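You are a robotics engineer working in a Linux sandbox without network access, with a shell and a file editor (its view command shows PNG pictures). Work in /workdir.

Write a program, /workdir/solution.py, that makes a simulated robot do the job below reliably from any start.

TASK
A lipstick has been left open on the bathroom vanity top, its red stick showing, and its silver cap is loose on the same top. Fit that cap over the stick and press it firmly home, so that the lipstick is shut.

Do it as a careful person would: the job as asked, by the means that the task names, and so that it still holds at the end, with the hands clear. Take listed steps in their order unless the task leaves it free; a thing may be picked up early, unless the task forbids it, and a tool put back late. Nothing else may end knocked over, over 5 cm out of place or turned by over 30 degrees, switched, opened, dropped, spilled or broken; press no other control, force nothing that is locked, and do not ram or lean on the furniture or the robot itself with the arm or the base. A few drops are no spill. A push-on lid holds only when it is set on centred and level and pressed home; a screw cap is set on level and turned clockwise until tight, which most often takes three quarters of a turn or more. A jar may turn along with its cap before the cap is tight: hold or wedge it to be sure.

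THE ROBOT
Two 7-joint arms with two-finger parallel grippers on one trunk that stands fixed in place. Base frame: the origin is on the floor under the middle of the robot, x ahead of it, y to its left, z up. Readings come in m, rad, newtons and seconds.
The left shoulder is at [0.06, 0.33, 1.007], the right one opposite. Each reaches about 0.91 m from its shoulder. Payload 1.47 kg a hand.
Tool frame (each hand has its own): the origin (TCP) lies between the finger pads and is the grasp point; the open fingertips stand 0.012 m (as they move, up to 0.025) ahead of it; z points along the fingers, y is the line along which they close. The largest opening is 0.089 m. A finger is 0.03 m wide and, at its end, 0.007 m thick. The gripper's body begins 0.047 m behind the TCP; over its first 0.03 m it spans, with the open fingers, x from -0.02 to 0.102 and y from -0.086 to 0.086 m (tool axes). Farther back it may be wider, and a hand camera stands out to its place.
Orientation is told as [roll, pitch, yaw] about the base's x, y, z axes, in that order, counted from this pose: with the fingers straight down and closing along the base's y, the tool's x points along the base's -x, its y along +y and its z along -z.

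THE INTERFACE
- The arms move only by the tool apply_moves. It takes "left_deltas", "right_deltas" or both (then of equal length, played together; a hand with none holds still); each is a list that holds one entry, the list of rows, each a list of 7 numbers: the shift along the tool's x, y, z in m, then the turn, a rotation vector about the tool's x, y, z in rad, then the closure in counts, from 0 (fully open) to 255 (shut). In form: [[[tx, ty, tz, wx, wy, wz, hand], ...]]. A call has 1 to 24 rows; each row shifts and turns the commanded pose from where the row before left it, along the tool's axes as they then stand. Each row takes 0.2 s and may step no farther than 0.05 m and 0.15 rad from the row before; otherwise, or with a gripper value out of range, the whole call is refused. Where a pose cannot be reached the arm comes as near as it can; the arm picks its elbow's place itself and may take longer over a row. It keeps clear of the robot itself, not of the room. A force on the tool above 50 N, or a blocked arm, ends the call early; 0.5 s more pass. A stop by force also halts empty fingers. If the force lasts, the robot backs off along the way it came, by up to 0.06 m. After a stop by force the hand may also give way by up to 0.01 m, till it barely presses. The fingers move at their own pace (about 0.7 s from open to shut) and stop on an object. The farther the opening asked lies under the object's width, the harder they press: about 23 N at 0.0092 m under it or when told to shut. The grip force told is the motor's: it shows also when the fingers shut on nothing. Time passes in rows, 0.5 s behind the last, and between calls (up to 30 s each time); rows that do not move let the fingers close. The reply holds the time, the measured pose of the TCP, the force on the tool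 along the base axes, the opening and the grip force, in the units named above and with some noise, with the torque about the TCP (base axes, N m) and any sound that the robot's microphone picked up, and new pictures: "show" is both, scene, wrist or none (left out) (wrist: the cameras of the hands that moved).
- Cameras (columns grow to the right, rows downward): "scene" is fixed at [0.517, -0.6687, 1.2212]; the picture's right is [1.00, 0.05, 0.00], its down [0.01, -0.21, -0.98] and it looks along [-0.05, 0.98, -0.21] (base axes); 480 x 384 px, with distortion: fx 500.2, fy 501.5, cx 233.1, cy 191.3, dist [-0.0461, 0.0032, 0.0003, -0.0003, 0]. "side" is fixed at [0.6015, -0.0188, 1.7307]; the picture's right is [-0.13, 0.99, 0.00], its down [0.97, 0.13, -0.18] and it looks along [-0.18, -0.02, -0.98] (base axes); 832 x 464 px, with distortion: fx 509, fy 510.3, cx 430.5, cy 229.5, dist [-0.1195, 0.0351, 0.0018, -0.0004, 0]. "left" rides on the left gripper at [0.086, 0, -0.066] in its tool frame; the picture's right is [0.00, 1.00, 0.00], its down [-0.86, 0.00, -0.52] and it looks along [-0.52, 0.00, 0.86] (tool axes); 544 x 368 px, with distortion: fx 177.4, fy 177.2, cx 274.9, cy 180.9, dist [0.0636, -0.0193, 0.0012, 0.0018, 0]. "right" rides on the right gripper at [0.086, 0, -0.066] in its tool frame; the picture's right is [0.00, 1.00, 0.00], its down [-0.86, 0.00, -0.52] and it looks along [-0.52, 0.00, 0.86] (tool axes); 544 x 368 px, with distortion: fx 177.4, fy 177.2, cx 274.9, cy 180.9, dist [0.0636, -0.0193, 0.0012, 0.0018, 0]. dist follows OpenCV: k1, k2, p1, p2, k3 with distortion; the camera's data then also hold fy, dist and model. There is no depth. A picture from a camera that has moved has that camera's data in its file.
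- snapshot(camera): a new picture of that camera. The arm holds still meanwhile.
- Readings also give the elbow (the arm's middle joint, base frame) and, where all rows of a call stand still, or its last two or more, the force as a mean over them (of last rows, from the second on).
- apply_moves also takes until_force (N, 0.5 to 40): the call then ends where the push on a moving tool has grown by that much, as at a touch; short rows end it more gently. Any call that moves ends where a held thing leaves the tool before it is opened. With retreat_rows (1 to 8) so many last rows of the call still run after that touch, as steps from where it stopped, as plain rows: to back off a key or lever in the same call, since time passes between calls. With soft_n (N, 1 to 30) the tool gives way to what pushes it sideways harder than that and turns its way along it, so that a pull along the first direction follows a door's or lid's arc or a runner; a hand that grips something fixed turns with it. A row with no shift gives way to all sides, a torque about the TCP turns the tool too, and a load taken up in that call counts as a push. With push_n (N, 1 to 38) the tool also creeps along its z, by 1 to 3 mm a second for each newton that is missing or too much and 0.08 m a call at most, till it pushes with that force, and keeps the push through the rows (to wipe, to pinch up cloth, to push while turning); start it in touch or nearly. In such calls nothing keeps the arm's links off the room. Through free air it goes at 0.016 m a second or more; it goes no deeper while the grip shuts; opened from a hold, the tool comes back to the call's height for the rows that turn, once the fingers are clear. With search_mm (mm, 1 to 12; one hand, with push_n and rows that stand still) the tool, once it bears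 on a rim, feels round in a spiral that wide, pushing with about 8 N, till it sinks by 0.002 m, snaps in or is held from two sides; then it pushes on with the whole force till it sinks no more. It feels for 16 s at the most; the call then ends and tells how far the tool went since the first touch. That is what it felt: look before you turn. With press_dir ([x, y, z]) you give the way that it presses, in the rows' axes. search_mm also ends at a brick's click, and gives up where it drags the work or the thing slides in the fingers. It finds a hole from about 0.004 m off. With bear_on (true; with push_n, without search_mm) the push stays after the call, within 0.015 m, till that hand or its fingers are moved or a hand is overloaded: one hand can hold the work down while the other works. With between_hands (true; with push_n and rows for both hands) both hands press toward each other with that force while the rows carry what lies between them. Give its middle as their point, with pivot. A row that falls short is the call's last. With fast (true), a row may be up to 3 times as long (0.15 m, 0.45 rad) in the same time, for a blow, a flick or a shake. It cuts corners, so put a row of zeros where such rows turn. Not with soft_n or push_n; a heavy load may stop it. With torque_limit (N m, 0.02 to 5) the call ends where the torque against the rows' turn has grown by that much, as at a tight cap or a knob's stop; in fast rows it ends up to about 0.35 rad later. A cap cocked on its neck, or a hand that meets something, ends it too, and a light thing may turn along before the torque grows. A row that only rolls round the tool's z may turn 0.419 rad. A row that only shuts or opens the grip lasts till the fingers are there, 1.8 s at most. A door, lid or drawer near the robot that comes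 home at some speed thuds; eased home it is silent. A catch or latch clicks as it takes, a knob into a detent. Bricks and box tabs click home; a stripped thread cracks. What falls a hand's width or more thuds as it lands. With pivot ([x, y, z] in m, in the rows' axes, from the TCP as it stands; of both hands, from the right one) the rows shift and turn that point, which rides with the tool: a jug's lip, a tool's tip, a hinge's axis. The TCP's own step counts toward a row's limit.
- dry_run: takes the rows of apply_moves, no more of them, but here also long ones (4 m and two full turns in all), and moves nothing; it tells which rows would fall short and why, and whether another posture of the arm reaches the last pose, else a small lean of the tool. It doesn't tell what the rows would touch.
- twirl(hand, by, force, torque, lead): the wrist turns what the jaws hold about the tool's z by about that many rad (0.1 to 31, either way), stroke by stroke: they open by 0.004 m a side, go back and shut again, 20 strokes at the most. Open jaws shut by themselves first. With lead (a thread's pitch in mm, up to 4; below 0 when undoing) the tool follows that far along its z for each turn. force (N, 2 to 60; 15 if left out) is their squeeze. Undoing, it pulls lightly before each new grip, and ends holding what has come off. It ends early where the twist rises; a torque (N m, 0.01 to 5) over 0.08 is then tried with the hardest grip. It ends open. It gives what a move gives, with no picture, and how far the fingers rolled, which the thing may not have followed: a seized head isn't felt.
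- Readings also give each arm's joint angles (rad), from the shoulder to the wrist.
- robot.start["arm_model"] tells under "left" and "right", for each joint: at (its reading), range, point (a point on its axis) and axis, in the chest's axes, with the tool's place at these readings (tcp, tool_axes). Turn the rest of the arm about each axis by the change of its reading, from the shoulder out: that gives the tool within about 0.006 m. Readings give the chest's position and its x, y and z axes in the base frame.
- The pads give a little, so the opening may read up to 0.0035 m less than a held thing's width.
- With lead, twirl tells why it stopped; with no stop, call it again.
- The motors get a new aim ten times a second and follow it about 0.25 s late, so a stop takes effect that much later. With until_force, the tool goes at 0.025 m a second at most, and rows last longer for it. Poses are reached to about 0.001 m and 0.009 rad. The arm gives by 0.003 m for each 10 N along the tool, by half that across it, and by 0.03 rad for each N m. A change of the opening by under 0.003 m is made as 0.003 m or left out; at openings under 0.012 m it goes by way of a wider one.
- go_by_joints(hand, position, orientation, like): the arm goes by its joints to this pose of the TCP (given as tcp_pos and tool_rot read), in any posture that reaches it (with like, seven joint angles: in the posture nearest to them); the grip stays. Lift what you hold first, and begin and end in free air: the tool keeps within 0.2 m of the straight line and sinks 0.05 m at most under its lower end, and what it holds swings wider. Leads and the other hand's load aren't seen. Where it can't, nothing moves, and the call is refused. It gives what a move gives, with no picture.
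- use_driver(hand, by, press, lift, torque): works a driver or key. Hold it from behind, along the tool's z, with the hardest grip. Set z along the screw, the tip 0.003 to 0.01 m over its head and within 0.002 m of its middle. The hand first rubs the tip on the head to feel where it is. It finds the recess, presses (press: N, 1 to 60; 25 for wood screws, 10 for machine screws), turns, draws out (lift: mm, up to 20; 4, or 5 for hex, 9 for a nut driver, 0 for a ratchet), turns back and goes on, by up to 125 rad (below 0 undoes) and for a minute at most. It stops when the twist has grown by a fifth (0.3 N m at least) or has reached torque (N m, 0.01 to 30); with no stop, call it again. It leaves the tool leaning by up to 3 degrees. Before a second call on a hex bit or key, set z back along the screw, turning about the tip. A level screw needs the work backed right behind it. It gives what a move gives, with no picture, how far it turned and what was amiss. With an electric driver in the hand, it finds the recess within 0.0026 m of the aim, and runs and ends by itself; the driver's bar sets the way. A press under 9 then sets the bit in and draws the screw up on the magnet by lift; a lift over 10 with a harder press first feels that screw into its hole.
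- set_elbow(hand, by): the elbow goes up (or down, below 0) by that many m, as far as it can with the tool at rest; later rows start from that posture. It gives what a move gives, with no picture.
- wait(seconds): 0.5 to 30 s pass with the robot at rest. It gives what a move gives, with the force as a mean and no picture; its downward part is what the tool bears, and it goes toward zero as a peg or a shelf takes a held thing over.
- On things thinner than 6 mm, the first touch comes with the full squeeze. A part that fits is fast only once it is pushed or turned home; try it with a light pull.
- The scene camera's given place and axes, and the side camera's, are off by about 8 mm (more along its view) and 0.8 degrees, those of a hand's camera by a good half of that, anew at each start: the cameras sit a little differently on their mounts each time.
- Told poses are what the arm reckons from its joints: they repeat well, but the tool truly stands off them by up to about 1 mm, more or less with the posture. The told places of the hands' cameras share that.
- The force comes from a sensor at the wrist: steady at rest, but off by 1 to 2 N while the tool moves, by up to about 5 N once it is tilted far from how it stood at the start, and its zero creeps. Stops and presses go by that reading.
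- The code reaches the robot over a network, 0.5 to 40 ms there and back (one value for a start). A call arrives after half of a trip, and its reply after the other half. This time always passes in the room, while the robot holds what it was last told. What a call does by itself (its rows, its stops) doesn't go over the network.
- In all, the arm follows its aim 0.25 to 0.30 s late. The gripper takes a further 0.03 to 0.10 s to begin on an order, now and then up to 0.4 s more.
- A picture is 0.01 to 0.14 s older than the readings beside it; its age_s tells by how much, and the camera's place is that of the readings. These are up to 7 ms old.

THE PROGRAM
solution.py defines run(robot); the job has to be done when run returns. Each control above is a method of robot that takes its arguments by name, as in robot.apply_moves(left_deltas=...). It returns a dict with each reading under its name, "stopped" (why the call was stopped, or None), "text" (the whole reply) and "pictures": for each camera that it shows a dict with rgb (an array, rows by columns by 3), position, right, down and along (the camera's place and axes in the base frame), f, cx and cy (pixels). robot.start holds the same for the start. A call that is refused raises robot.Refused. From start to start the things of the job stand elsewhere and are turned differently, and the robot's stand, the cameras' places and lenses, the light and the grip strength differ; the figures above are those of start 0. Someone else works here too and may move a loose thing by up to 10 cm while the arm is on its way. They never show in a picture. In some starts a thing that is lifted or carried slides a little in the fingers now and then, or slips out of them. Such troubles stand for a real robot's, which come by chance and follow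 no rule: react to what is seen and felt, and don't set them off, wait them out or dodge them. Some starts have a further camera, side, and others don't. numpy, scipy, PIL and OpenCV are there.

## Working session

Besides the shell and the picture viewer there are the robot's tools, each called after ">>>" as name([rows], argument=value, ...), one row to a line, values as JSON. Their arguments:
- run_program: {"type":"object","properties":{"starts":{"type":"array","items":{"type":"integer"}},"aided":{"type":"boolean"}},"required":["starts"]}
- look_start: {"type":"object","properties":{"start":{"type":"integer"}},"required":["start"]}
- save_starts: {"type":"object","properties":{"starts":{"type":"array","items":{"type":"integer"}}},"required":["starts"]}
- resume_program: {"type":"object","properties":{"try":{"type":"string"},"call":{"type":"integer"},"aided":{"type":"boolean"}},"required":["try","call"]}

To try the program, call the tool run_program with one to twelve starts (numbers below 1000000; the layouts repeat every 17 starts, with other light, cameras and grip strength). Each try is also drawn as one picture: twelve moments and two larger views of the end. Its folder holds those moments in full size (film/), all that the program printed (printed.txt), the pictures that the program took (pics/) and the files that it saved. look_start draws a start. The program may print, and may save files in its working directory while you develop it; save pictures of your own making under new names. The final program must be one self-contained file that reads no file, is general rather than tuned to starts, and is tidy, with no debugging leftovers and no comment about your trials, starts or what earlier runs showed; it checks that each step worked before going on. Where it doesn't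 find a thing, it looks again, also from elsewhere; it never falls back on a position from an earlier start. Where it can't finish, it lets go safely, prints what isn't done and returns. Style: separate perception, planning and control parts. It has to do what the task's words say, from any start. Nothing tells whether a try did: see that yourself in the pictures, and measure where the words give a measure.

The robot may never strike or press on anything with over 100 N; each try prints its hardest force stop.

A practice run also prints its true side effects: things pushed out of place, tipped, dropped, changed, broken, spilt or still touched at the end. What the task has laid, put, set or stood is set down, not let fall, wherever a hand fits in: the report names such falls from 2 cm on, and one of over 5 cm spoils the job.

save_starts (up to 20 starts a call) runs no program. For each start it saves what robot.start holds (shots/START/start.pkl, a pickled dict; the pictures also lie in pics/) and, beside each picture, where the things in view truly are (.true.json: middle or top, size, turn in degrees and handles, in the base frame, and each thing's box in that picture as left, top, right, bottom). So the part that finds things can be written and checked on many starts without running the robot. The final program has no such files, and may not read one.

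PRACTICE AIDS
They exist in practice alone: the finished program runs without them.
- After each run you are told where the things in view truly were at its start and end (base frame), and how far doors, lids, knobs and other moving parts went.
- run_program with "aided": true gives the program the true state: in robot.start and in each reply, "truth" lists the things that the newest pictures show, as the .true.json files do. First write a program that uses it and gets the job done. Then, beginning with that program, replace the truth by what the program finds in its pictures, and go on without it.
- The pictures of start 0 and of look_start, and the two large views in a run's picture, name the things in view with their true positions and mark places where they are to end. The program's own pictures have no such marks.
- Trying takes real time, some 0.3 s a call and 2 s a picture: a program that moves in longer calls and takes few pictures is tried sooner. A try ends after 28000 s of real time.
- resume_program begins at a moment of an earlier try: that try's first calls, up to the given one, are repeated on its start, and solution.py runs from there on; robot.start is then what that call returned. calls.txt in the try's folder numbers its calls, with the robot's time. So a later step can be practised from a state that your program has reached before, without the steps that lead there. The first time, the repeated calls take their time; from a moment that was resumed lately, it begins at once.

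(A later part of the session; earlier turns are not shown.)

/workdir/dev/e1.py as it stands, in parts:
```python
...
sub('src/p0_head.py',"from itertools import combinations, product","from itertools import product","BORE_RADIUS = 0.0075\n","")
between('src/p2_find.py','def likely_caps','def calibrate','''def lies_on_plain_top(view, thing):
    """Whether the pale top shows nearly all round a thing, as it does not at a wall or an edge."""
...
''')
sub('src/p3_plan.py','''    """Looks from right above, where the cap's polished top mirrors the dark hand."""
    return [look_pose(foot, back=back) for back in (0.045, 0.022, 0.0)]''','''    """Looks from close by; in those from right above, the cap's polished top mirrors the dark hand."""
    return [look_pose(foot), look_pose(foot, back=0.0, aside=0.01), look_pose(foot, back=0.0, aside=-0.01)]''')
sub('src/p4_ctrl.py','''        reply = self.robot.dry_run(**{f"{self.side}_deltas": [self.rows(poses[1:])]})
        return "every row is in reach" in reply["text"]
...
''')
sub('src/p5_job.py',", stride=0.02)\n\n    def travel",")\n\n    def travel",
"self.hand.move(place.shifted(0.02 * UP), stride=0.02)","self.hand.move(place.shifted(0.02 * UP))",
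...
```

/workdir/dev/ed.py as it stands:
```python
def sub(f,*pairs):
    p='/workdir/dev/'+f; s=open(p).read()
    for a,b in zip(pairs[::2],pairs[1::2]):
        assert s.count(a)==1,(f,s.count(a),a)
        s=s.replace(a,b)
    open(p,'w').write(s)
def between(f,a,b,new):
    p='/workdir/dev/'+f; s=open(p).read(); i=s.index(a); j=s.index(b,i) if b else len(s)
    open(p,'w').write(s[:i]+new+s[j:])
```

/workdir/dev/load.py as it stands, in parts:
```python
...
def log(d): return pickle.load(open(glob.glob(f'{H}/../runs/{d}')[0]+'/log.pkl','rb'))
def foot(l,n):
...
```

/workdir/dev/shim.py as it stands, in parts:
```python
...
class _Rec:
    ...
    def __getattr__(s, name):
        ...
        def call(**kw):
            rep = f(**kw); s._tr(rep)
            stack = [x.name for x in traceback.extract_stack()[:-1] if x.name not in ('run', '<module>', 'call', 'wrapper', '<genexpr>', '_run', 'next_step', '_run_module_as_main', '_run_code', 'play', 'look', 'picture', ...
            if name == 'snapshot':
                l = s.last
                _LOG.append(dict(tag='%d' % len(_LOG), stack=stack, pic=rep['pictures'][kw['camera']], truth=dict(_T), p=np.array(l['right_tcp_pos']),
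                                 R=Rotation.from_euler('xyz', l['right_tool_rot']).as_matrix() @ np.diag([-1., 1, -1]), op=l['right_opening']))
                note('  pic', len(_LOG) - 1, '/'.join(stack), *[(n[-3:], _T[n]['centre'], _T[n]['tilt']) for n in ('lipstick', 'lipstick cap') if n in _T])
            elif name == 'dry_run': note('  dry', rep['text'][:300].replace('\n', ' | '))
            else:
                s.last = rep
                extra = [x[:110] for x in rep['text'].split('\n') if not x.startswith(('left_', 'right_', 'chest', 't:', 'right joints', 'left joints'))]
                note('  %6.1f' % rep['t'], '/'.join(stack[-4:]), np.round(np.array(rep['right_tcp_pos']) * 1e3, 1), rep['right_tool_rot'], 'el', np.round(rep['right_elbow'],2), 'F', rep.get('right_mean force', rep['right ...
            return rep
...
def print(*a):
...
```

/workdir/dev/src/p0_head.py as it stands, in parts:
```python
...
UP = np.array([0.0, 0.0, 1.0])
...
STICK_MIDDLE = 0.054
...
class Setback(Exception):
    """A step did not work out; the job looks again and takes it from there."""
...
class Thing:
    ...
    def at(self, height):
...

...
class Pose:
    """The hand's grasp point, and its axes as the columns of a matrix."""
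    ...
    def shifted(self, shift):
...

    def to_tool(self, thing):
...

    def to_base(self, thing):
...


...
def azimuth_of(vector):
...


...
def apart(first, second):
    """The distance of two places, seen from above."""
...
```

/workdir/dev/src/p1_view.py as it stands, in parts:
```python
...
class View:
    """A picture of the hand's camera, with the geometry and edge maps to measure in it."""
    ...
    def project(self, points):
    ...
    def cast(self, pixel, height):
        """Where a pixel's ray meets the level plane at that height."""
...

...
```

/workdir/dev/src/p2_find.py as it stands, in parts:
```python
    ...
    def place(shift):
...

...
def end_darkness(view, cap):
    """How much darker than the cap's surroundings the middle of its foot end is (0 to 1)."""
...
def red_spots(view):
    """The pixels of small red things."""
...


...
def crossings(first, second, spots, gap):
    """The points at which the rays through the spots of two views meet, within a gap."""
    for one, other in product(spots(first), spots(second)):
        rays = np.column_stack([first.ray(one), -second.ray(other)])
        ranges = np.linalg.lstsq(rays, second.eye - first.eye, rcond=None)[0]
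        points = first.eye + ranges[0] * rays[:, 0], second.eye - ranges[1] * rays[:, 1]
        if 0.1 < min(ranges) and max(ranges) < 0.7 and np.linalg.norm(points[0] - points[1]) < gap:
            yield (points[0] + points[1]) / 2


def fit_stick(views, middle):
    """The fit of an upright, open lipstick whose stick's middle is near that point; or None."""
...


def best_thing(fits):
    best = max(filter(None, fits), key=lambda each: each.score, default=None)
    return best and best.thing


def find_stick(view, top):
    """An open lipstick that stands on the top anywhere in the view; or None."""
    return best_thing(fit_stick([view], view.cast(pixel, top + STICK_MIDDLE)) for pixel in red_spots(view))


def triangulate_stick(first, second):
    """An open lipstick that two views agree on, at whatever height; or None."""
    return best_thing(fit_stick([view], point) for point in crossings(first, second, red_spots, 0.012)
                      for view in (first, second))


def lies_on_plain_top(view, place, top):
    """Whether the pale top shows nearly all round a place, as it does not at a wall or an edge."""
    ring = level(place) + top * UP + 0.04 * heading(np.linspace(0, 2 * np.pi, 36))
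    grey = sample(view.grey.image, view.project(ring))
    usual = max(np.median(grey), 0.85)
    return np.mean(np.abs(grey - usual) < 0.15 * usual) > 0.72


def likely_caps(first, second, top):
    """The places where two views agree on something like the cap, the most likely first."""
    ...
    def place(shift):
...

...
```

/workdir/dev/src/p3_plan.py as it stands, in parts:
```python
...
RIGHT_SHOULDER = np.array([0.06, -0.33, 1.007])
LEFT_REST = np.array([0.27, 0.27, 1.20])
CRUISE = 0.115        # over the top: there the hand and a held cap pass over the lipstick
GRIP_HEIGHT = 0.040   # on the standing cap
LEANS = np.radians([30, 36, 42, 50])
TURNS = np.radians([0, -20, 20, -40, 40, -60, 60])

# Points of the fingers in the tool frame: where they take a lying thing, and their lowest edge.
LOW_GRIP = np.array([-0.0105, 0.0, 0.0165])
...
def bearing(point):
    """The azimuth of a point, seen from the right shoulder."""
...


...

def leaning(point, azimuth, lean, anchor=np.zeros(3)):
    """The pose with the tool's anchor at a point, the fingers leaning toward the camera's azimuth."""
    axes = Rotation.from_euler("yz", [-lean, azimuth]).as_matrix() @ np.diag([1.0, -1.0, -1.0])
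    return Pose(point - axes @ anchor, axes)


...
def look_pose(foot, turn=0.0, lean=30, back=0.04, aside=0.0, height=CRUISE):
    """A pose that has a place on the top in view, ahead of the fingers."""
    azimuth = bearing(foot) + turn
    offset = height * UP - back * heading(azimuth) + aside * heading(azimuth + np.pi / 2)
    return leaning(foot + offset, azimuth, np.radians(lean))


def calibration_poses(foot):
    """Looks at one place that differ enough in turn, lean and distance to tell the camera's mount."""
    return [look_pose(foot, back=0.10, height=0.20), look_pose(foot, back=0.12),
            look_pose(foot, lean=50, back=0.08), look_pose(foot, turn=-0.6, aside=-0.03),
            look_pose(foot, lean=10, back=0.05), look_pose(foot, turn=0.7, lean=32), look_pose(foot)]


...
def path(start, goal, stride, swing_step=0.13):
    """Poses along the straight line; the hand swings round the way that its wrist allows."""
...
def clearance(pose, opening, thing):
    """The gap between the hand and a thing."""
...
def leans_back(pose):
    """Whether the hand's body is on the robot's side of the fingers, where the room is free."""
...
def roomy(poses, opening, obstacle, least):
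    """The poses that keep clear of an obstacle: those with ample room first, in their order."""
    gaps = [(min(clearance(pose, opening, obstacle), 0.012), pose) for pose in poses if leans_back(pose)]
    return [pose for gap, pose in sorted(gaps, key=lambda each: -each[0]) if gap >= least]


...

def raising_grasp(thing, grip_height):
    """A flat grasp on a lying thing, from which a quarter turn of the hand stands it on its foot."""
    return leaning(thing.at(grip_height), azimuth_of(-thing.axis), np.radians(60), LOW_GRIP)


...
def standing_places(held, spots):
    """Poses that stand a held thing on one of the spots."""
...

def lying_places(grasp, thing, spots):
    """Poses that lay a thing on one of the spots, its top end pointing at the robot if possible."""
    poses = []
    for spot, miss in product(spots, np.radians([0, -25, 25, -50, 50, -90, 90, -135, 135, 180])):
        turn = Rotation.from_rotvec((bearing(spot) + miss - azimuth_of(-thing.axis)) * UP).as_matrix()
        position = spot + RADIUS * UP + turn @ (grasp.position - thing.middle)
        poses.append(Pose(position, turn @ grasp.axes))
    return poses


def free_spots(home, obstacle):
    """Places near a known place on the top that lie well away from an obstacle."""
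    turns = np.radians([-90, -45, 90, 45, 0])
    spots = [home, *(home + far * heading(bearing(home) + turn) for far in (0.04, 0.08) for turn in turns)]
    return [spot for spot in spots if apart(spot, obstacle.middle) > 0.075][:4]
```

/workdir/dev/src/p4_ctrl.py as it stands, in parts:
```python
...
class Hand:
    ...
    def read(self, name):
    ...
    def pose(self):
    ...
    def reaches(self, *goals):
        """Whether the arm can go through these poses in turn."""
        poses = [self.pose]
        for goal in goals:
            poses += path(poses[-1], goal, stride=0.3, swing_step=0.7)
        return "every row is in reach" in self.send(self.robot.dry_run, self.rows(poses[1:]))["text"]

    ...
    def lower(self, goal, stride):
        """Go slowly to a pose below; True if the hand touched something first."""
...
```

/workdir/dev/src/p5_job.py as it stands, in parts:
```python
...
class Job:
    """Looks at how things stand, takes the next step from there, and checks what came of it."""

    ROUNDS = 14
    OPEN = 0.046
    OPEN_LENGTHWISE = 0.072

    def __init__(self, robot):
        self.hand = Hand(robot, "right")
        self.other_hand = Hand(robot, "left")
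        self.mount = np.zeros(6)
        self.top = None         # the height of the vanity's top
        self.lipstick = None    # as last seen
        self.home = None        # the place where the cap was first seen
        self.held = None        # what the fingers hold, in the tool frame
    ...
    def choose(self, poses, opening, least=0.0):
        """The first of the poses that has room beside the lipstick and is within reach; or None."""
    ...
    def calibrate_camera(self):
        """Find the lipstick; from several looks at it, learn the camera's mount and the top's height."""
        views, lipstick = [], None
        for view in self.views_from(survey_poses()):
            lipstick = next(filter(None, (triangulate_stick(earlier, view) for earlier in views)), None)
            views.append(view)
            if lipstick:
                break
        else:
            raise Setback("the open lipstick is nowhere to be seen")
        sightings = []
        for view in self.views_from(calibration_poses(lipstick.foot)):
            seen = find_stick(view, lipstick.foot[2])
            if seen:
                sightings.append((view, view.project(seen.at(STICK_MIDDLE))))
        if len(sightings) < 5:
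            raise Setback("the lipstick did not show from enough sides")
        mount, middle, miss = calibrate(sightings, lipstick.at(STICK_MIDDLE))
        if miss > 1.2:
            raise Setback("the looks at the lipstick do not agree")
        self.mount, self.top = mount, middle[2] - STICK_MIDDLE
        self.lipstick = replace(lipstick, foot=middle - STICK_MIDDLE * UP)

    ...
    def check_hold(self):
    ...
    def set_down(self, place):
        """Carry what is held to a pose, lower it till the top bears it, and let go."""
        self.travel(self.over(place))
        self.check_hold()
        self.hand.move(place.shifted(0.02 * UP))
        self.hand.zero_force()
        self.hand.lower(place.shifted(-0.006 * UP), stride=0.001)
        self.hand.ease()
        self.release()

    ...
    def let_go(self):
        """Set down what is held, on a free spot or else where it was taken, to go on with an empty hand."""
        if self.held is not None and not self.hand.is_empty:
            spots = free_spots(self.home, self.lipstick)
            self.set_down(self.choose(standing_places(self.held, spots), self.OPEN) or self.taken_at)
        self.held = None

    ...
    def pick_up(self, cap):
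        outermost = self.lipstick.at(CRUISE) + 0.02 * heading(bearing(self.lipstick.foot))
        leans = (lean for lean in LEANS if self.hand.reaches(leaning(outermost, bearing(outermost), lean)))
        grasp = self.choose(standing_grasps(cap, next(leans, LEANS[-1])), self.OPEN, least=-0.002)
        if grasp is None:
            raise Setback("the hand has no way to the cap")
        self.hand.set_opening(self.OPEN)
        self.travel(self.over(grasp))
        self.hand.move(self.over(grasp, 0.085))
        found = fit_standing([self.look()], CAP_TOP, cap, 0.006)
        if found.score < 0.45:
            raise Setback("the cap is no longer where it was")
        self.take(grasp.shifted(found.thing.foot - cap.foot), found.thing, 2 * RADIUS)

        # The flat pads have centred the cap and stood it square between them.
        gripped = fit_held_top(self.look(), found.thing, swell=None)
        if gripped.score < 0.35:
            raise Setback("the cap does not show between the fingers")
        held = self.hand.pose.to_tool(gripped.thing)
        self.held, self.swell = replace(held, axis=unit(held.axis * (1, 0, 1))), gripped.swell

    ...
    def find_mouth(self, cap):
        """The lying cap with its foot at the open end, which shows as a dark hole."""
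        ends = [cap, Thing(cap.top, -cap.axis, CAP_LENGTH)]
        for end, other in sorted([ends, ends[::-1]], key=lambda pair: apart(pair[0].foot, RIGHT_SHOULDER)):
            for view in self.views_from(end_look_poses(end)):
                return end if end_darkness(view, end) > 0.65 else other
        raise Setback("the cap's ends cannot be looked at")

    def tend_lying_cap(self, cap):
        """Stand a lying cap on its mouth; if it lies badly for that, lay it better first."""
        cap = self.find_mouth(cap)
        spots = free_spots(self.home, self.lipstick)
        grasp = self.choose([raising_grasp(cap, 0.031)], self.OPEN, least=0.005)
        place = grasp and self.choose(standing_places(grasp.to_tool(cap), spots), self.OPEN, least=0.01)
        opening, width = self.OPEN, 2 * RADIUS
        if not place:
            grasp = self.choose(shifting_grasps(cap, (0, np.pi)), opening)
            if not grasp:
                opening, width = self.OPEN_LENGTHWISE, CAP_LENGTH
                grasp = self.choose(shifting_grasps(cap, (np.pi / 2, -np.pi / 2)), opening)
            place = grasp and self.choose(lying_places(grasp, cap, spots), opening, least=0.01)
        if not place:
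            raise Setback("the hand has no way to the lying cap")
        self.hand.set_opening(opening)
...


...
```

```bash
cd /workdir/dev && cat > e2.py <<'E'
from ed import *
between('src/p2_find.py','def best_thing','def lies_on_plain_top','''def find_stick(view, top):
    """An open lipstick that stands on the top anywhere in the view; or None."""
    fits = [fit_stick([view], view.cast(pixel, top + STICK_MIDDLE)) for pixel in red_spots(view)]
    best = max(filter(None, fits), key=lambda each: each.score, default=None)
    return best and best.thing


def triangulate_stick(first, second):
    """An open lipstick that both views show, at whatever height; or None.

    Its foot is red as well, so the highest match is the stick.
    """
    for point in sorted(crossings(first, second, red_spots, 0.015), key=lambda point: -point[2]):
        fits = [fit_stick([view], point) for view in (first, second)]
        if all(fits):
            return fits[-1].thing
    return None


''')
sub('src/p2_find.py','''        if 0.1 < min(ranges) and max(ranges) < 0.7 and np.linalg.norm(points[0] - points[1]) < gap:
''','''        well_crossed = abs(rays[:, 0] @ rays[:, 1]) < 0.985 and 0.1 < min(ranges) and max(ranges) < 0.7
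        if well_crossed and np.linalg.norm(points[0] - points[1]) < gap:
''')
sub('src/p3_plan.py','''LEFT_REST =''','''WRIST_TO_TOOL = (0.247, 0.076)  # along the fingers, and across them
MOST_STRETCH = 0.632            # from shoulder to wrist; the straight arm spans 0.649
LEFT_REST =''','''def leaning(''','''def keeps_elbow_bent(pose):
    """Whether a pose leaves the elbow bent: an arm that passes through straight cannot come back."""
    offset = pose.position - RIGHT_SHOULDER
    along = offset @ pose.axes[:, 2]
    across = np.linalg.norm(offset - along * pose.axes[:, 2])
    return np.linalg.norm(np.subtract((along, across), WRIST_TO_TOOL)) < MOST_STRETCH


def leaning(''','''    """A pose that has a place on the top in view, ahead of the fingers."""''','''    """A pose that has a place on the top in view; the hand leans further if it must, for reach."""''',
'''    return leaning(foot + offset, azimuth, np.radians(lean))
''','''    poses = [leaning(foot + offset, azimuth, np.radians(degrees)) for degrees in range(lean, 56, 5)]
    return next(filter(keeps_elbow_bent, poses), poses[-1])
''','''    return [look_pose(foot, back=0.10, height=0.20), look_pose(foot, back=0.12),
            look_pose(foot, lean=50, back=0.08), look_pose(foot, turn=-0.6, aside=-0.03),
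            look_pose(foot, lean=10, back=0.05), look_pose(foot, turn=0.7, lean=32), look_pose(foot)]
''','''    foot = foot + 0.01 * UP
    return [look_pose(foot, back=0.10, height=0.19), look_pose(foot, back=0.12),
            look_pose(foot, lean=50, back=0.08), look_pose(foot, turn=-0.6, aside=-0.03),
            look_pose(foot, lean=10, back=0.05), look_pose(foot, turn=0.7, lean=32), look_pose(foot)]
''','''    gaps = [(min(clearance(pose, opening, obstacle), 0.012), pose) for pose in poses if leans_back(pose)]
''','''    poses = [pose for pose in poses if leans_back(pose) and keeps_elbow_bent(pose)]
    gaps = [(min(clearance(pose, opening, obstacle), 0.012), pose) for pose in poses]
''','''def raising_grasp(thing, grip_height):
    """A flat grasp on a lying thing, from which a quarter turn of the hand stands it on its foot."""
    return leaning(thing.at(grip_height), azimuth_of(-thing.axis), np.radians(60), LOW_GRIP)
''','''def raising_grasp(thing):
    """A flat grasp on a lying thing, from which a quarter turn of the hand stands it on its foot."""
    return leaning(thing.at(0.031), azimuth_of(-thing.axis), np.radians(60), LOW_GRIP)
''','''def lying_places(grasp, thing, spots):
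    """Poses that lay a thing on one of the spots, its top end pointing at the robot if possible."""
    poses = []
''','''def lying_places(grasp, thing, spots, obstacle):
    """Poses that lay a thing on one of the spots; first those that leave room for a raising grasp."""
    held, poses = grasp.to_tool(thing), []
''','''        poses.append(Pose(position, turn @ grasp.axes))
    return poses
''','''        poses.append(Pose(position, turn @ grasp.axes))
    return sorted(poses, key=lambda pose: not roomy([raising_grasp(pose.to_base(held))], OPEN, obstacle, 0.012))
''',"if apart(spot, obstacle.middle) > 0.075][:4]","if apart(spot, obstacle.middle) > 0.075]",
'''GRIP_HEIGHT = 0.040   # on the standing cap
''','''GRIP_HEIGHT = 0.040   # on the standing cap
OPEN = 0.046
OPEN_LENGTHWISE = 0.072
''')
sub('src/p4_ctrl.py','''        poses = [self.pose]
''','''        if not all(map(keeps_elbow_bent, goals)):
            return False
        poses = [self.pose]
''')
p='/workdir/dev/src/p5_job.py'; s=open(p).read()
s=s.replace("    OPEN = 0.046\n    OPEN_LENGTHWISE = 0.072\n","").replace("self.OPEN","OPEN"); open(p,'w').write(s)
sub('src/p5_job.py','''                sightings.append((view, view.project(seen.at(STICK_MIDDLE))))
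''','''                sightings.append((view, view.project(seen.at(STICK_MIDDLE))))
            elif not sightings:
                break
''','''        self.hand.lower(place.shifted(-0.006 * UP), stride=0.001)
''','''        if not self.hand.lower(place.shifted(-0.008 * UP), stride=0.001):
            raise Setback("nothing bears the cap there")
        self.check_hold()
''','''        """Set down what is held, on a free spot or else where it was taken, to go on with an empty hand."""
        if self.held is not None and not self.hand.is_empty:
            spots = free_spots(self.home, self.lipstick)
            self.set_down(self.choose(standing_places(self.held, spots), OPEN) or self.taken_at)
''','''        """Put what is held back where it was taken, to go on with an empty hand."""
        if self.held is not None and not self.hand.is_empty:
            self.set_down(self.taken_at)
''',"self.lipstick.at(CRUISE) + 0.02 * heading","self.lipstick.at(CRUISE) + 0.01 * heading",
"leans = (lean for lean in LEANS if self.hand.reaches(leaning(outermost, bearing(outermost), lean)))","leans = (lean for lean in LEANS if keeps_elbow_bent(leaning(outermost, bearing(outermost), lean)))",
"raising_grasp(cap, 0.031)","raising_grasp(cap)","lying_places(grasp, cap, spots)","lying_places(grasp, cap, spots, self.lipstick)","end_darkness(view, end) > 0.65","end_darkness(view, end) > 0.75")
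sub('shim.py',"'play', 'look',","'play', 'send', 'attempt', 'try_move', 'look',")
E
python e2.py && python build.py && python - <<'E'
import sys; sys.path.insert(0,'/workdir/dev')
from load import *
for r in sorted(glob.glob('../runs/01[01]_*')):
    L=log(os.path.basename(r)); A,B=(View(L[i]['pic'],np.zeros(6)) for i in (0,1)); t=triangulate_stick(A,B); print(r[8:], t and t.foot, end='; ')
E
```

```text
1231 lines
010_start0 [0.68 0.06 0.86]; 010_start1 [0.65 0.06 0.85]; 010_start2 [ 0.74 -0.02  0.86]; 010_start3 [0.73 0.03 0.86]; 011_start1 [0.65 0.06 0.86]; 011_start10 [0.64 0.06 0.85]; 011_start11 [0.53 0.05 0.87]; 011_start12 [0.7  0.14 0.86]; 011_start4 [0.57 0.01 0.88]; 011_start5 [0.61 0.08 0.86]; 011_start6 [0.55 0.02 0.87]; 011_start7 None; 011_start8 [0.67 0.05 0.85]; 011_start9 [0.7  0.05 0.86]; 
```

>>> run_program(starts=[11,12,13,14,15,16,7], aided=true)

```text
start 11: the program ran to its end; ended at 159 s after 111 calls; force stops 0; side effects: none; picture: runs/012_start11/film.png
truly, at the start (base frame, m): lipstick middle [0.533, 0.053, 0.893], turned 17.0 degrees; lipstick cap middle [0.58, 0.01, 0.883], turned -90.0 degrees
truly, at the end (base frame, m): lipstick middle [0.532, 0.053, 0.893], turned 18.0 degrees; lipstick cap middle [0.532, 0.053, 0.91], turned -143.0 degrees; left tip-out tray middle [0.473, -0.173, 0.717], turned to -0.0 degrees (shut 0.0, open 40.0)
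truly, parts that move: left tip-out tray turns from 0 (shut) to 40 (open) degrees: -0 at the start, -0 to -0 on the way, -0 at the end; hand soap bottle pump slides from 0 (shut) to 8 (open) mm: -0 at the start, -0 to -0 on the way, -0 at the end; left vanity drawer slides from 0 (shut) to 328 (open) mm: 0 at the start, 0 to 0 on the way, 0 at the end; basin stopper slides from 0 (shut) to 15 (open) mm: 0 at the start, 0 to 0 on the way, 0 at the end
Done: the cap is on the lipstick and pressed home.
pics 22 t 159.3 real 429

start 12: the program ran to its end; ended at 184 s after 116 calls; force stops 0; side effects: none; picture: runs/012_start12/film.png
truly, at the start (base frame, m): lipstick middle [0.698, 0.138, 0.893], turned -117.0 degrees; vanity light switch middle [0.656, 0.333, 1.196], turned to -0.0 degrees (shut 0.0, open 44.0); lipstick cap middle [0.53, 0.01, 0.883], turned -90.0 degrees; exhaust fan switch middle [0.704, 0.333, 1.196], turned to -0.0 degrees (shut 0.0, open 44.0)
truly, at the end (base frame, m): lipstick middle [0.697, 0.138, 0.893], turned -117.0 degrees; left tip-out tray middle [0.423, -0.173, 0.717], turned to -0.0 degrees (shut 0.0, open 40.0); vanity light switch middle [0.656, 0.333, 1.196], turned to -0.0 degrees (shut 0.0, open 44.0); lipstick cap middle [0.697, 0.138, 0.91], turned -91.0 degrees; exhaust fan switch middle [0.704, 0.333, 1.196], turned to -0.0 degrees (shut 0.0, open 44.0)
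truly, parts that move: vanity light switch turns from 0 (shut) to 44 (open) degrees: -0 at the start, -0 to -0 on the way, -0 at the end; exhaust fan switch turns from 0 (shut) to 44 (open) degrees: -0 at the start, -0 to -0 on the way, -0 at the end; left tip-out tray turns from 0 (shut) to 40 (open) degrees: -0 at the start, -0 to -0 on the way, -0 at the end; hand soap bottle pump slides from 0 (shut) to 8 (open) mm: -0 at the start, -0 to -0 on the way, -0 at the end; left vanity drawer slides from 0 (shut) to 328 (open) mm: 0 at the start, 0 to 0 on the way, 0 at the end; basin stopper slides from 0 (shut) to 15 (open) mm: 0 at the start, 0 to 0 on the way, 0 at the end
Done: the cap is on the lipstick and pressed home.
pics 22 t 183.8 real 487

start 13: the program ran to its end; ended at 178 s after 116 calls; force stops 0; side effects: none; picture: runs/012_start13/film.png
truly, at the start (base frame, m): lipstick middle [0.69, 0.064, 0.893], turned -111.0 degrees; lipstick cap middle [0.58, -0.04, 0.883], turned -90.0 degrees; vanity light switch middle [0.706, 0.283, 1.196], turned to -0.0 degrees (shut 0.0, open 44.0); exhaust fan switch middle [0.754, 0.283, 1.196], turned to -0.0 degrees (shut 0.0, open 44.0); left tip-out tray middle [0.473, -0.223, 0.717], turned to -0.0 degrees (shut 0.0, open 40.0)
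truly, at the end (base frame, m): lipstick middle [0.69, 0.064, 0.893], turned -111.0 degrees; lipstick cap middle [0.69, 0.064, 0.91], turned -88.0 degrees; left tip-out tray middle [0.473, -0.223, 0.717], turned to -0.0 degrees (shut 0.0, open 40.0); vanity light switch middle [0.706, 0.283, 1.196], turned to -0.0 degrees (shut 0.0, open 44.0)
truly, parts that move: vanity light switch turns from 0 (shut) to 44 (open) degrees: -0 at the start, -0 to -0 on the way, -0 at the end; exhaust fan switch turns from 0 (shut) to 44 (open) degrees: -0 at the start, -0 to -0 on the way, -0 at the end; left tip-out tray turns from 0 (shut) to 40 (open) degrees: -0 at the start, -0 to -0 on the way, -0 at the end; left vanity drawer slides from 0 (shut) to 328 (open) mm: 0 at the start, 0 to 0 on the way, 0 at the end; basin stopper slides from 0 (shut) to 15 (open) mm: 0 at the start, 0 to 0 on the way, 0 at the end
Done: the cap is on the lipstick and pressed home.
pics 22 t 177.7 real 478

start 14: the program ran to its end; ended at 202 s after 142 calls; force stops 0; side effects: none; picture: runs/012_start14/film.png
truly, at the start (base frame, m): lipstick middle [0.561, 0.149, 0.893], turned 120.0 degrees; lipstick cap middle [0.58, 0.01, 0.883], turned -90.0 degrees
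truly, at the end (base frame, m): lipstick middle [0.56, 0.148, 0.893], turned 121.0 degrees; lipstick cap middle [0.56, 0.148, 0.91], turned -80.0 degrees; left tip-out tray middle [0.473, -0.172, 0.717], turned to -0.0 degrees (shut 0.0, open 40.0)
truly, parts that move: left tip-out tray turns from 0 (shut) to 40 (open) degrees: -0 at the start, -0 to -0 on the way, -0 at the end; hand soap bottle pump slides from 0 (shut) to 8 (open) mm: -0 at the start, -0 to -0 on the way, -0 at the end; left vanity drawer slides from 0 (shut) to 328 (open) mm: 0 at the start, 0 to 0 on the way, 0 at the end; basin stopper slides from 0 (shut) to 15 (open) mm: 0 at the start, 0 to 0 on the way, 0 at the end
Done: the cap is on the lipstick and pressed home.
pics 26 t 201.7 real 572

start 15: the program ran to its end; ended at 376 s after 209 calls; force stops 0; side effects: none; picture: runs/012_start15/film.png
truly, at the start (base frame, m): lipstick middle [0.561, 0.021, 0.893], turned 146.0 degrees; lipstick cap middle [0.58, -0.04, 0.883], turned -90.0 degrees; vanity light switch middle [0.706, 0.283, 1.196], turned to -0.0 degrees (shut 0.0, open 44.0); left tip-out tray middle [0.473, -0.223, 0.717], turned to -0.0 degrees (shut 0.0, open 40.0); exhaust fan switch middle [0.754, 0.283, 1.196], turned to -0.0 degrees (shut 0.0, open 44.0)
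truly, at the end (base frame, m): lipstick middle [0.561, 0.02, 0.893], turned 146.0 degrees; lipstick cap middle [0.561, 0.02, 0.91], turned -176.0 degrees; left tip-out tray middle [0.473, -0.223, 0.717], turned to -0.0 degrees (shut 0.0, open 40.0); vanity light switch middle [0.706, 0.283, 1.196], turned to -0.0 degrees (shut 0.0, open 44.0)
truly, parts that move: vanity light switch turns from 0 (shut) to 44 (open) degrees: -0 at the start, -0 to -0 on the way, -0 at the end; left tip-out tray turns from 0 (shut) to 40 (open) degrees: -0 at the start, -0 to -0 on the way, -0 at the end; exhaust fan switch turns from 0 (shut) to 44 (open) degrees: -0 at the start, -0 to -0 on the way, -0 at the end; hand soap bottle pump slides from 0 (shut) to 8 (open) mm: -0 at the start, -0 to -0 on the way, -0 at the end; left vanity drawer slides from 0 (shut) to 328 (open) mm: 0 at the start, 0 to 0 on the way, 0 at the end; basin stopper slides from 0 (shut) to 15 (open) mm: 0 at the start, 0 to 0 on the way, 0 at the end; faucet lever turns from 0 (shut) to 25 (open) degrees: -0 at the start, -0 to -0 on the way, -0 at the end; faucet temperature collar turns from -45 (shut) to 45 (open) degrees: 0 at the start, 0 to 0 on the way, 0 at the end
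Setback: a move was stopped (stopped in row 2 (right hand): the held thing left the tool; the commanded pose is now the measured one).
Setback: the hand has no way to the cap.
Setback: a move was stopped (stopped in row 14 (right hand): the held thing left the tool; the commanded pose is now the measured one).
Done: the cap is on the lipstick and pressed home.
pics 46 t 375.9 real 906

start 16: the program ran to its end; ended at 179 s after 116 calls; force stops 0; side effects: none; picture: runs/012_start16/film.png
truly, at the start (base frame, m): lipstick middle [0.668, 0.068, 0.893], turned -93.0 degrees; lipstick cap middle [0.58, -0.09, 0.883], turned -90.0 degrees; vanity light switch middle [0.706, 0.233, 1.196], turned to -0.0 degrees (shut 0.0, open 44.0); exhaust fan switch middle [0.754, 0.233, 1.196], turned to -0.0 degrees (shut 0.0, open 44.0); left tip-out tray middle [0.473, -0.273, 0.717], turned to -0.0 degrees (shut 0.0, open 40.0)
truly, at the end (base frame, m): lipstick middle [0.667, 0.068, 0.893], turned -93.0 degrees; lipstick cap middle [0.667, 0.068, 0.91], turned -82.0 degrees; left tip-out tray middle [0.473, -0.273, 0.717], turned to -0.0 degrees (shut 0.0, open 40.0); vanity light switch middle [0.706, 0.233, 1.196], turned to -0.0 degrees (shut 0.0, open 44.0)
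truly, parts that move: vanity light switch turns from 0 (shut) to 44 (open) degrees: -0 at the start, -0 to -0 on the way, -0 at the end; exhaust fan switch turns from 0 (shut) to 44 (open) degrees: -0 at the start, -0 to -0 on the way, -0 at the end; left tip-out tray turns from 0 (shut) to 40 (open) degrees: -0 at the start, -0 to -0 on the way, -0 at the end; left vanity drawer slides from 0 (shut) to 328 (open) mm: 0 at the start, 0 to 0 on the way, 0 at the end; hand soap bottle pump slides from 0 (shut) to 8 (open) mm: -0 at the start, -0 to -0 on the way, -0 at the end; basin stopper slides from 0 (shut) to 15 (open) mm: 0 at the start, 0 to 0 on the way, 0 at the end
Done: the cap is on the lipstick and pressed home.
pics 22 t 178.7 real 475

start 7: the program ran to its end; ended at 191 s after 121 calls; force stops 0; side effects: none; picture: runs/012_start7/film.png
truly, at the start (base frame, m): lipstick middle [0.729, 0.04, 0.893], turned -179.0 degrees; vanity light switch middle [0.706, 0.283, 1.196], turned to -0.0 degrees (shut 0.0, open 44.0); lipstick cap middle [0.58, -0.04, 0.883], turned -90.0 degrees; exhaust fan switch middle [0.754, 0.283, 1.196], turned to -0.0 degrees (shut 0.0, open 44.0)
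truly, at the end (base frame, m): lipstick middle [0.73, 0.04, 0.893], turned -179.0 degrees; left tip-out tray middle [0.473, -0.223, 0.717], turned to -0.0 degrees (shut 0.0, open 40.0); lipstick cap middle [0.73, 0.04, 0.91], turned -91.0 degrees; vanity light switch middle [0.706, 0.283, 1.196], turned to -0.0 degrees (shut 0.0, open 44.0)
truly, parts that move: vanity light switch turns from 0 (shut) to 44 (open) degrees: -0 at the start, -0 to -0 on the way, -0 at the end; exhaust fan switch turns from 0 (shut) to 44 (open) degrees: -0 at the start, -0 to -0 on the way, -0 at the end; left tip-out tray turns from 0 (shut) to 40 (open) degrees: -0 at the start, -0 to -0 on the way, -0 at the end; hand soap bottle pump slides from 0 (shut) to 8 (open) mm: -0 at the start, -0 to -0 on the way, -0 at the end; left vanity drawer slides from 0 (shut) to 328 (open) mm: 0 at the start, 0 to 0 on the way, 0 at the end; basin stopper slides from 0 (shut) to 15 (open) mm: 0 at the start, 0 to 0 on the way, 0 at the end
Done: the cap is on the lipstick and pressed home.
pics 23 t 191.2 real 494
```

```bash
cd /workdir/dev && grep -n "PRINT\|  pic \|end_dark\|= fit_cap\|held\|calibrate (" ../runs/012_start15/notes.txt | sed -E "s/\[ +0\. +0\. 1000\.\]/^/" | cut -c1-190 | sed -n 10,100p
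```

```text
47:= calibrate ([ 3.45 -3.79 -5.12  0.75  1.27  3.8 ], [559.24  19.83 912.2 ], 0.8255073094120938)
50:  pic 9 find_cap/look_past_lipstick ('ick', [0.561, 0.021, 0.893], 0) ('cap', [0.58, -0.04, 0.883], 0)
55:  pic 10 find_cap/look_past_lipstick ('ick', [0.561, 0.021, 0.893], 0) ('cap', [0.58, -0.04, 0.883], 0)
59:= fit_cap T[579.24 -41.28 858.2 ]^ s0.95 w0.05
61:= fit_cap T[ 830.71 -276.09  868.7 ][939.69 342.02   0.  ] s0.30 w0.00
63:= fit_cap T[ 835.54 -284.99  868.7 ][913.55 406.74   0.  ] s0.32 w0.00
67:  pic 11 find_cap/inspect/look_past_lipstick ('ick', [0.561, 0.021, 0.893], 0) ('cap', [0.58, -0.04, 0.883], 0)
72:  pic 12 find_cap/inspect/look_past_lipstick ('ick', [0.561, 0.021, 0.893], 0) ('cap', [0.58, -0.04, 0.883], 0)
77:  pic 13 find_cap/inspect/look_past_lipstick ('ick', [0.561, 0.021, 0.893], 0) ('cap', [0.58, -0.04, 0.883], 0)
82:= fit_cap T[578.28 -40.97 858.2 ]^ s0.97 w-0.20
86:  pic 14 pick_up ('ick', [0.561, 0.021, 0.893], 0) ('cap', [0.58, -0.04, 0.883], 0)
90:  pic 15 pick_up ('ick', [0.561, 0.021, 0.893], 0) ('cap', [0.579, -0.04, 0.884], 0)
91:= fit_held_top T[577.45 -41.44 858.2 ]^ s0.58 w-0.76
94:    85.6 put_on/line_up/travel/move [560.9 -30.2 973.7] [0.0, 0.525, -2.134] el [ 0.12 -0.27  1.29] F [-0.9, 0.2, 0.5] op 0.0 23.0 stopped in row 2 (right hand): the held thing left the t
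95:PRINT Setback: a move was stopped (stopped in row 2 (right hand): the held thing left the tool; the commanded pose is now the measured one).
98:  pic 16 find_cap/look_past_lipstick ('ick', [0.561, 0.021, 0.893], 0) ('cap', [0.583, 0.0, 0.871], 90)
103:  pic 17 find_cap/look_past_lipstick ('ick', [0.561, 0.021, 0.893], 0) ('cap', [0.583, 0.0, 0.871], 90)
107:= fit_cap T[578.67 -23.95 868.7 ][173.65 984.81   0.  ] s0.61 w0.00
109:= fit_cap T[579.61 -21.72 868.7 ][241.92 970.3    0.  ] s0.62 w0.00
111:= fit_cap T[503.23 230.64 868.7 ][ 34.9  999.39   0.  ] s0.16 w0.00
113:= fit_cap T[668.6  273.74 868.7 ][913.55 406.74   0.  ] s0.28 w0.00
117:  pic 18 find_cap/inspect/look_past_lipstick ('ick', [0.561, 0.021, 0.893], 0) ('cap', [0.583, 0.0, 0.871], 90)
122:  pic 19 find_cap/inspect/look_past_lipstick ('ick', [0.561, 0.021, 0.893], 0) ('cap', [0.583, 0.0, 0.871], 90)
127:  pic 20 find_cap/inspect/look_past_lipstick ('ick', [0.561, 0.021, 0.893], 0) ('cap', [0.583, 0.0, 0.871], 90)
131:= fit_cap T[581.26  13.56 858.2 ]^ s0.49 w0.17
132:PRINT Setback: the hand has no way to the cap.
135:  pic 21 find_cap/look_past_lipstick ('ick', [0.561, 0.021, 0.893], 0) ('cap', [0.583, 0.0, 0.871], 90)
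140:  pic 22 find_cap/look_past_lipstick ('ick', [0.561, 0.021, 0.893], 0) ('cap', [0.583, 0.0, 0.871], 90)
144:= fit_cap T[578.56 -24.28 868.7 ][173.65 984.81   0.  ] s0.65 w0.00
146:= fit_cap T[463.97 235.5  868.7 ][-34.9  999.39   0.  ] s0.34 w0.00
148:= fit_cap T[557.12 229.46 868.7 ][-34.9  999.39   0.  ] s0.17 w0.00
150:= fit_cap T[ 833.51 -282.08  868.7 ][913.55 406.74   0.  ] s0.29 w0.00
152:= fit_cap T[ 829.56 -262.59  868.7 ][939.69 342.02   0.  ] s0.27 w0.00
156:  pic 23 find_cap/inspect/look_past_lipstick ('ick', [0.561, 0.021, 0.893], 0) ('cap', [0.583, 0.0, 0.871], 90)
161:  pic 24 find_cap/inspect/look_past_lipstick ('ick', [0.561, 0.021, 0.893], 0) ('cap', [0.583, 0.0, 0.871], 90)
166:  pic 25 find_cap/inspect/look_past_lipstick ('ick', [0.561, 0.021, 0.893], 0) ('cap', [0.583, 0.0, 0.871], 90)
170:= fit_cap T[574.96 -24.94 868.7 ][241.92 970.3    0.  ] s0.49 w0.00
173:  pic 26 tend_lying_cap/find_mouth ('ick', [0.561, 0.021, 0.893], 0) ('cap', [0.583, 0.0, 0.871], 90)
174:= end_darkness 0.9909738823771477
182:   176.2 tend_lying_cap/set_down/travel/move [609.1 -83.1 972.1] [-0.002, 0.0, -1.59] el [ 0.21 -0.22  1.24] F [-0.2, 0.2, -0.2] op 0.0 9.9 stopped in row 14 (right hand): the held thing
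183:PRINT Setback: a move was stopped (stopped in row 14 (right hand): the held thing left the tool; the commanded pose is now the measured one).
186:  pic 27 find_cap/look_past_lipstick ('ick', [0.561, 0.021, 0.893], 0) ('cap', [0.629, -0.113, 0.871], 90)
191:  pic 28 find_cap/look_past_lipstick ('ick', [0.561, 0.021, 0.893], 0) ('cap', [0.629, -0.113, 0.871], 90)
195:= fit_cap T[ 652.31 -123.04  868.7 ][-939.69  342.02    0.  ] s0.60 w0.00
197:= fit_cap T[546.35  10.86 868.7 ][978.15 207.91   0.  ] s0.14 w0.00
201:  pic 29 find_cap/inspect/look_past_lipstick ('ick', [0.561, 0.021, 0.893], 0) ('cap', [0.629, -0.113, 0.871], 90)
209:  pic 30 find_cap/inspect/look_past_lipstick ('ick', [0.561, 0.021, 0.893], 0) ('cap', [0.629, -0.113, 0.871], 90)
215:  pic 31 find_cap/inspect/look_past_lipstick ('ick', [0.561, 0.021, 0.893], 0) ('cap', [0.629, -0.113, 0.871], 90)
221:= fit_cap T[ 648.82 -119.48  868.7 ][-961.26  275.64    0.  ] s0.63 w0.00
224:  pic 32 tend_lying_cap/find_mouth ('ick', [0.561, 0.021, 0.893], 0) ('cap', [0.629, -0.113, 0.871], 90)
225:= end_darkness 0.3988713026046753
242:  pic 33 find_cap/look_past_lipstick ('ick', [0.561, 0.021, 0.893], 0) ('cap', [0.597, -0.078, 0.883], 0)
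247:  pic 34 find_cap/look_past_lipstick ('ick', [0.561, 0.021, 0.893], 0) ('cap', [0.597, -0.078, 0.883], 0)
251:= fit_cap T[596.68 -79.41 858.2 ]^ s0.98 w-0.06
253:= fit_cap T[524.2  267.55 868.7 ][882.95 469.47   0.  ] s0.19 w0.00
257:  pic 35 find_cap/inspect/look_past_lipstick ('ick', [0.561, 0.021, 0.893], 0) ('cap', [0.597, -0.078, 0.883], 0)
262:  pic 36 find_cap/inspect/look_past_lipstick ('ick', [0.561, 0.021, 0.893], 0) ('cap', [0.597, -0.078, 0.883], 0)
268:  pic 37 find_cap/inspect/look_past_lipstick ('ick', [0.561, 0.021, 0.893], 0) ('cap', [0.597, -0.078, 0.883], 0)
273:= fit_cap T[595.74 -78.93 858.2 ]^ s0.98 w-0.17
277:  pic 38 pick_up ('ick', [0.561, 0.021, 0.893], 0) ('cap', [0.597, -0.078, 0.883], 0)
281:  pic 39 pick_up ('ick', [0.561, 0.021, 0.893], 0) ('cap', [0.598, -0.078, 0.884], 0)
282:= fit_held_top T[595.52 -78.74 858.2 ]^ s0.64 w-0.24
286:  pic 40 put_on/line_up ('ick', [0.561, 0.021, 0.893], 0) ('cap', [0.53, -0.002, 0.959], 0)
287:= fit_held_top T[528.17  -2.98 933.5 ][ -3.28  -2.29 999.99] s0.67 w-0.24
288:= fit_held_mouth T[528.4   -2.82 933.5 ][ -8.21  -5.73 999.95] s0.97 w0.00
289:= measure_held_cap T[-20.25  -0.17  34.96][ 497.74   -0.   -867.33]
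293:  pic 41 put_on/line_up ('ick', [0.561, 0.021, 0.893], 0) ('cap', [0.541, 0.007, 0.958], 0)
296:  pic 42 put_on/line_up/has_slid ('ick', [0.561, 0.021, 0.893], 0) ('cap', [0.561, 0.021, 0.958], 0)
297:= fit_held_top T[559.23  20.63 932.6 ][   0.16   -2.   1000.  ] s0.65 w-0.24
342:  pic 43 find_capped_lipstick ('ick', [0.561, 0.02, 0.893], 0) ('cap', [0.561, 0.02, 0.91], 0)
345:  pic 44 find_capped_lipstick ('ick', [0.561, 0.02, 0.893], 0) ('cap', [0.561, 0.02, 0.91], 0)
348:  pic 45 find_capped_lipstick ('ick', [0.561, 0.02, 0.893], 0) ('cap', [0.561, 0.02, 0.91], 0)
354:PRINT Done: the cap is on the lipstick and pressed home.
```

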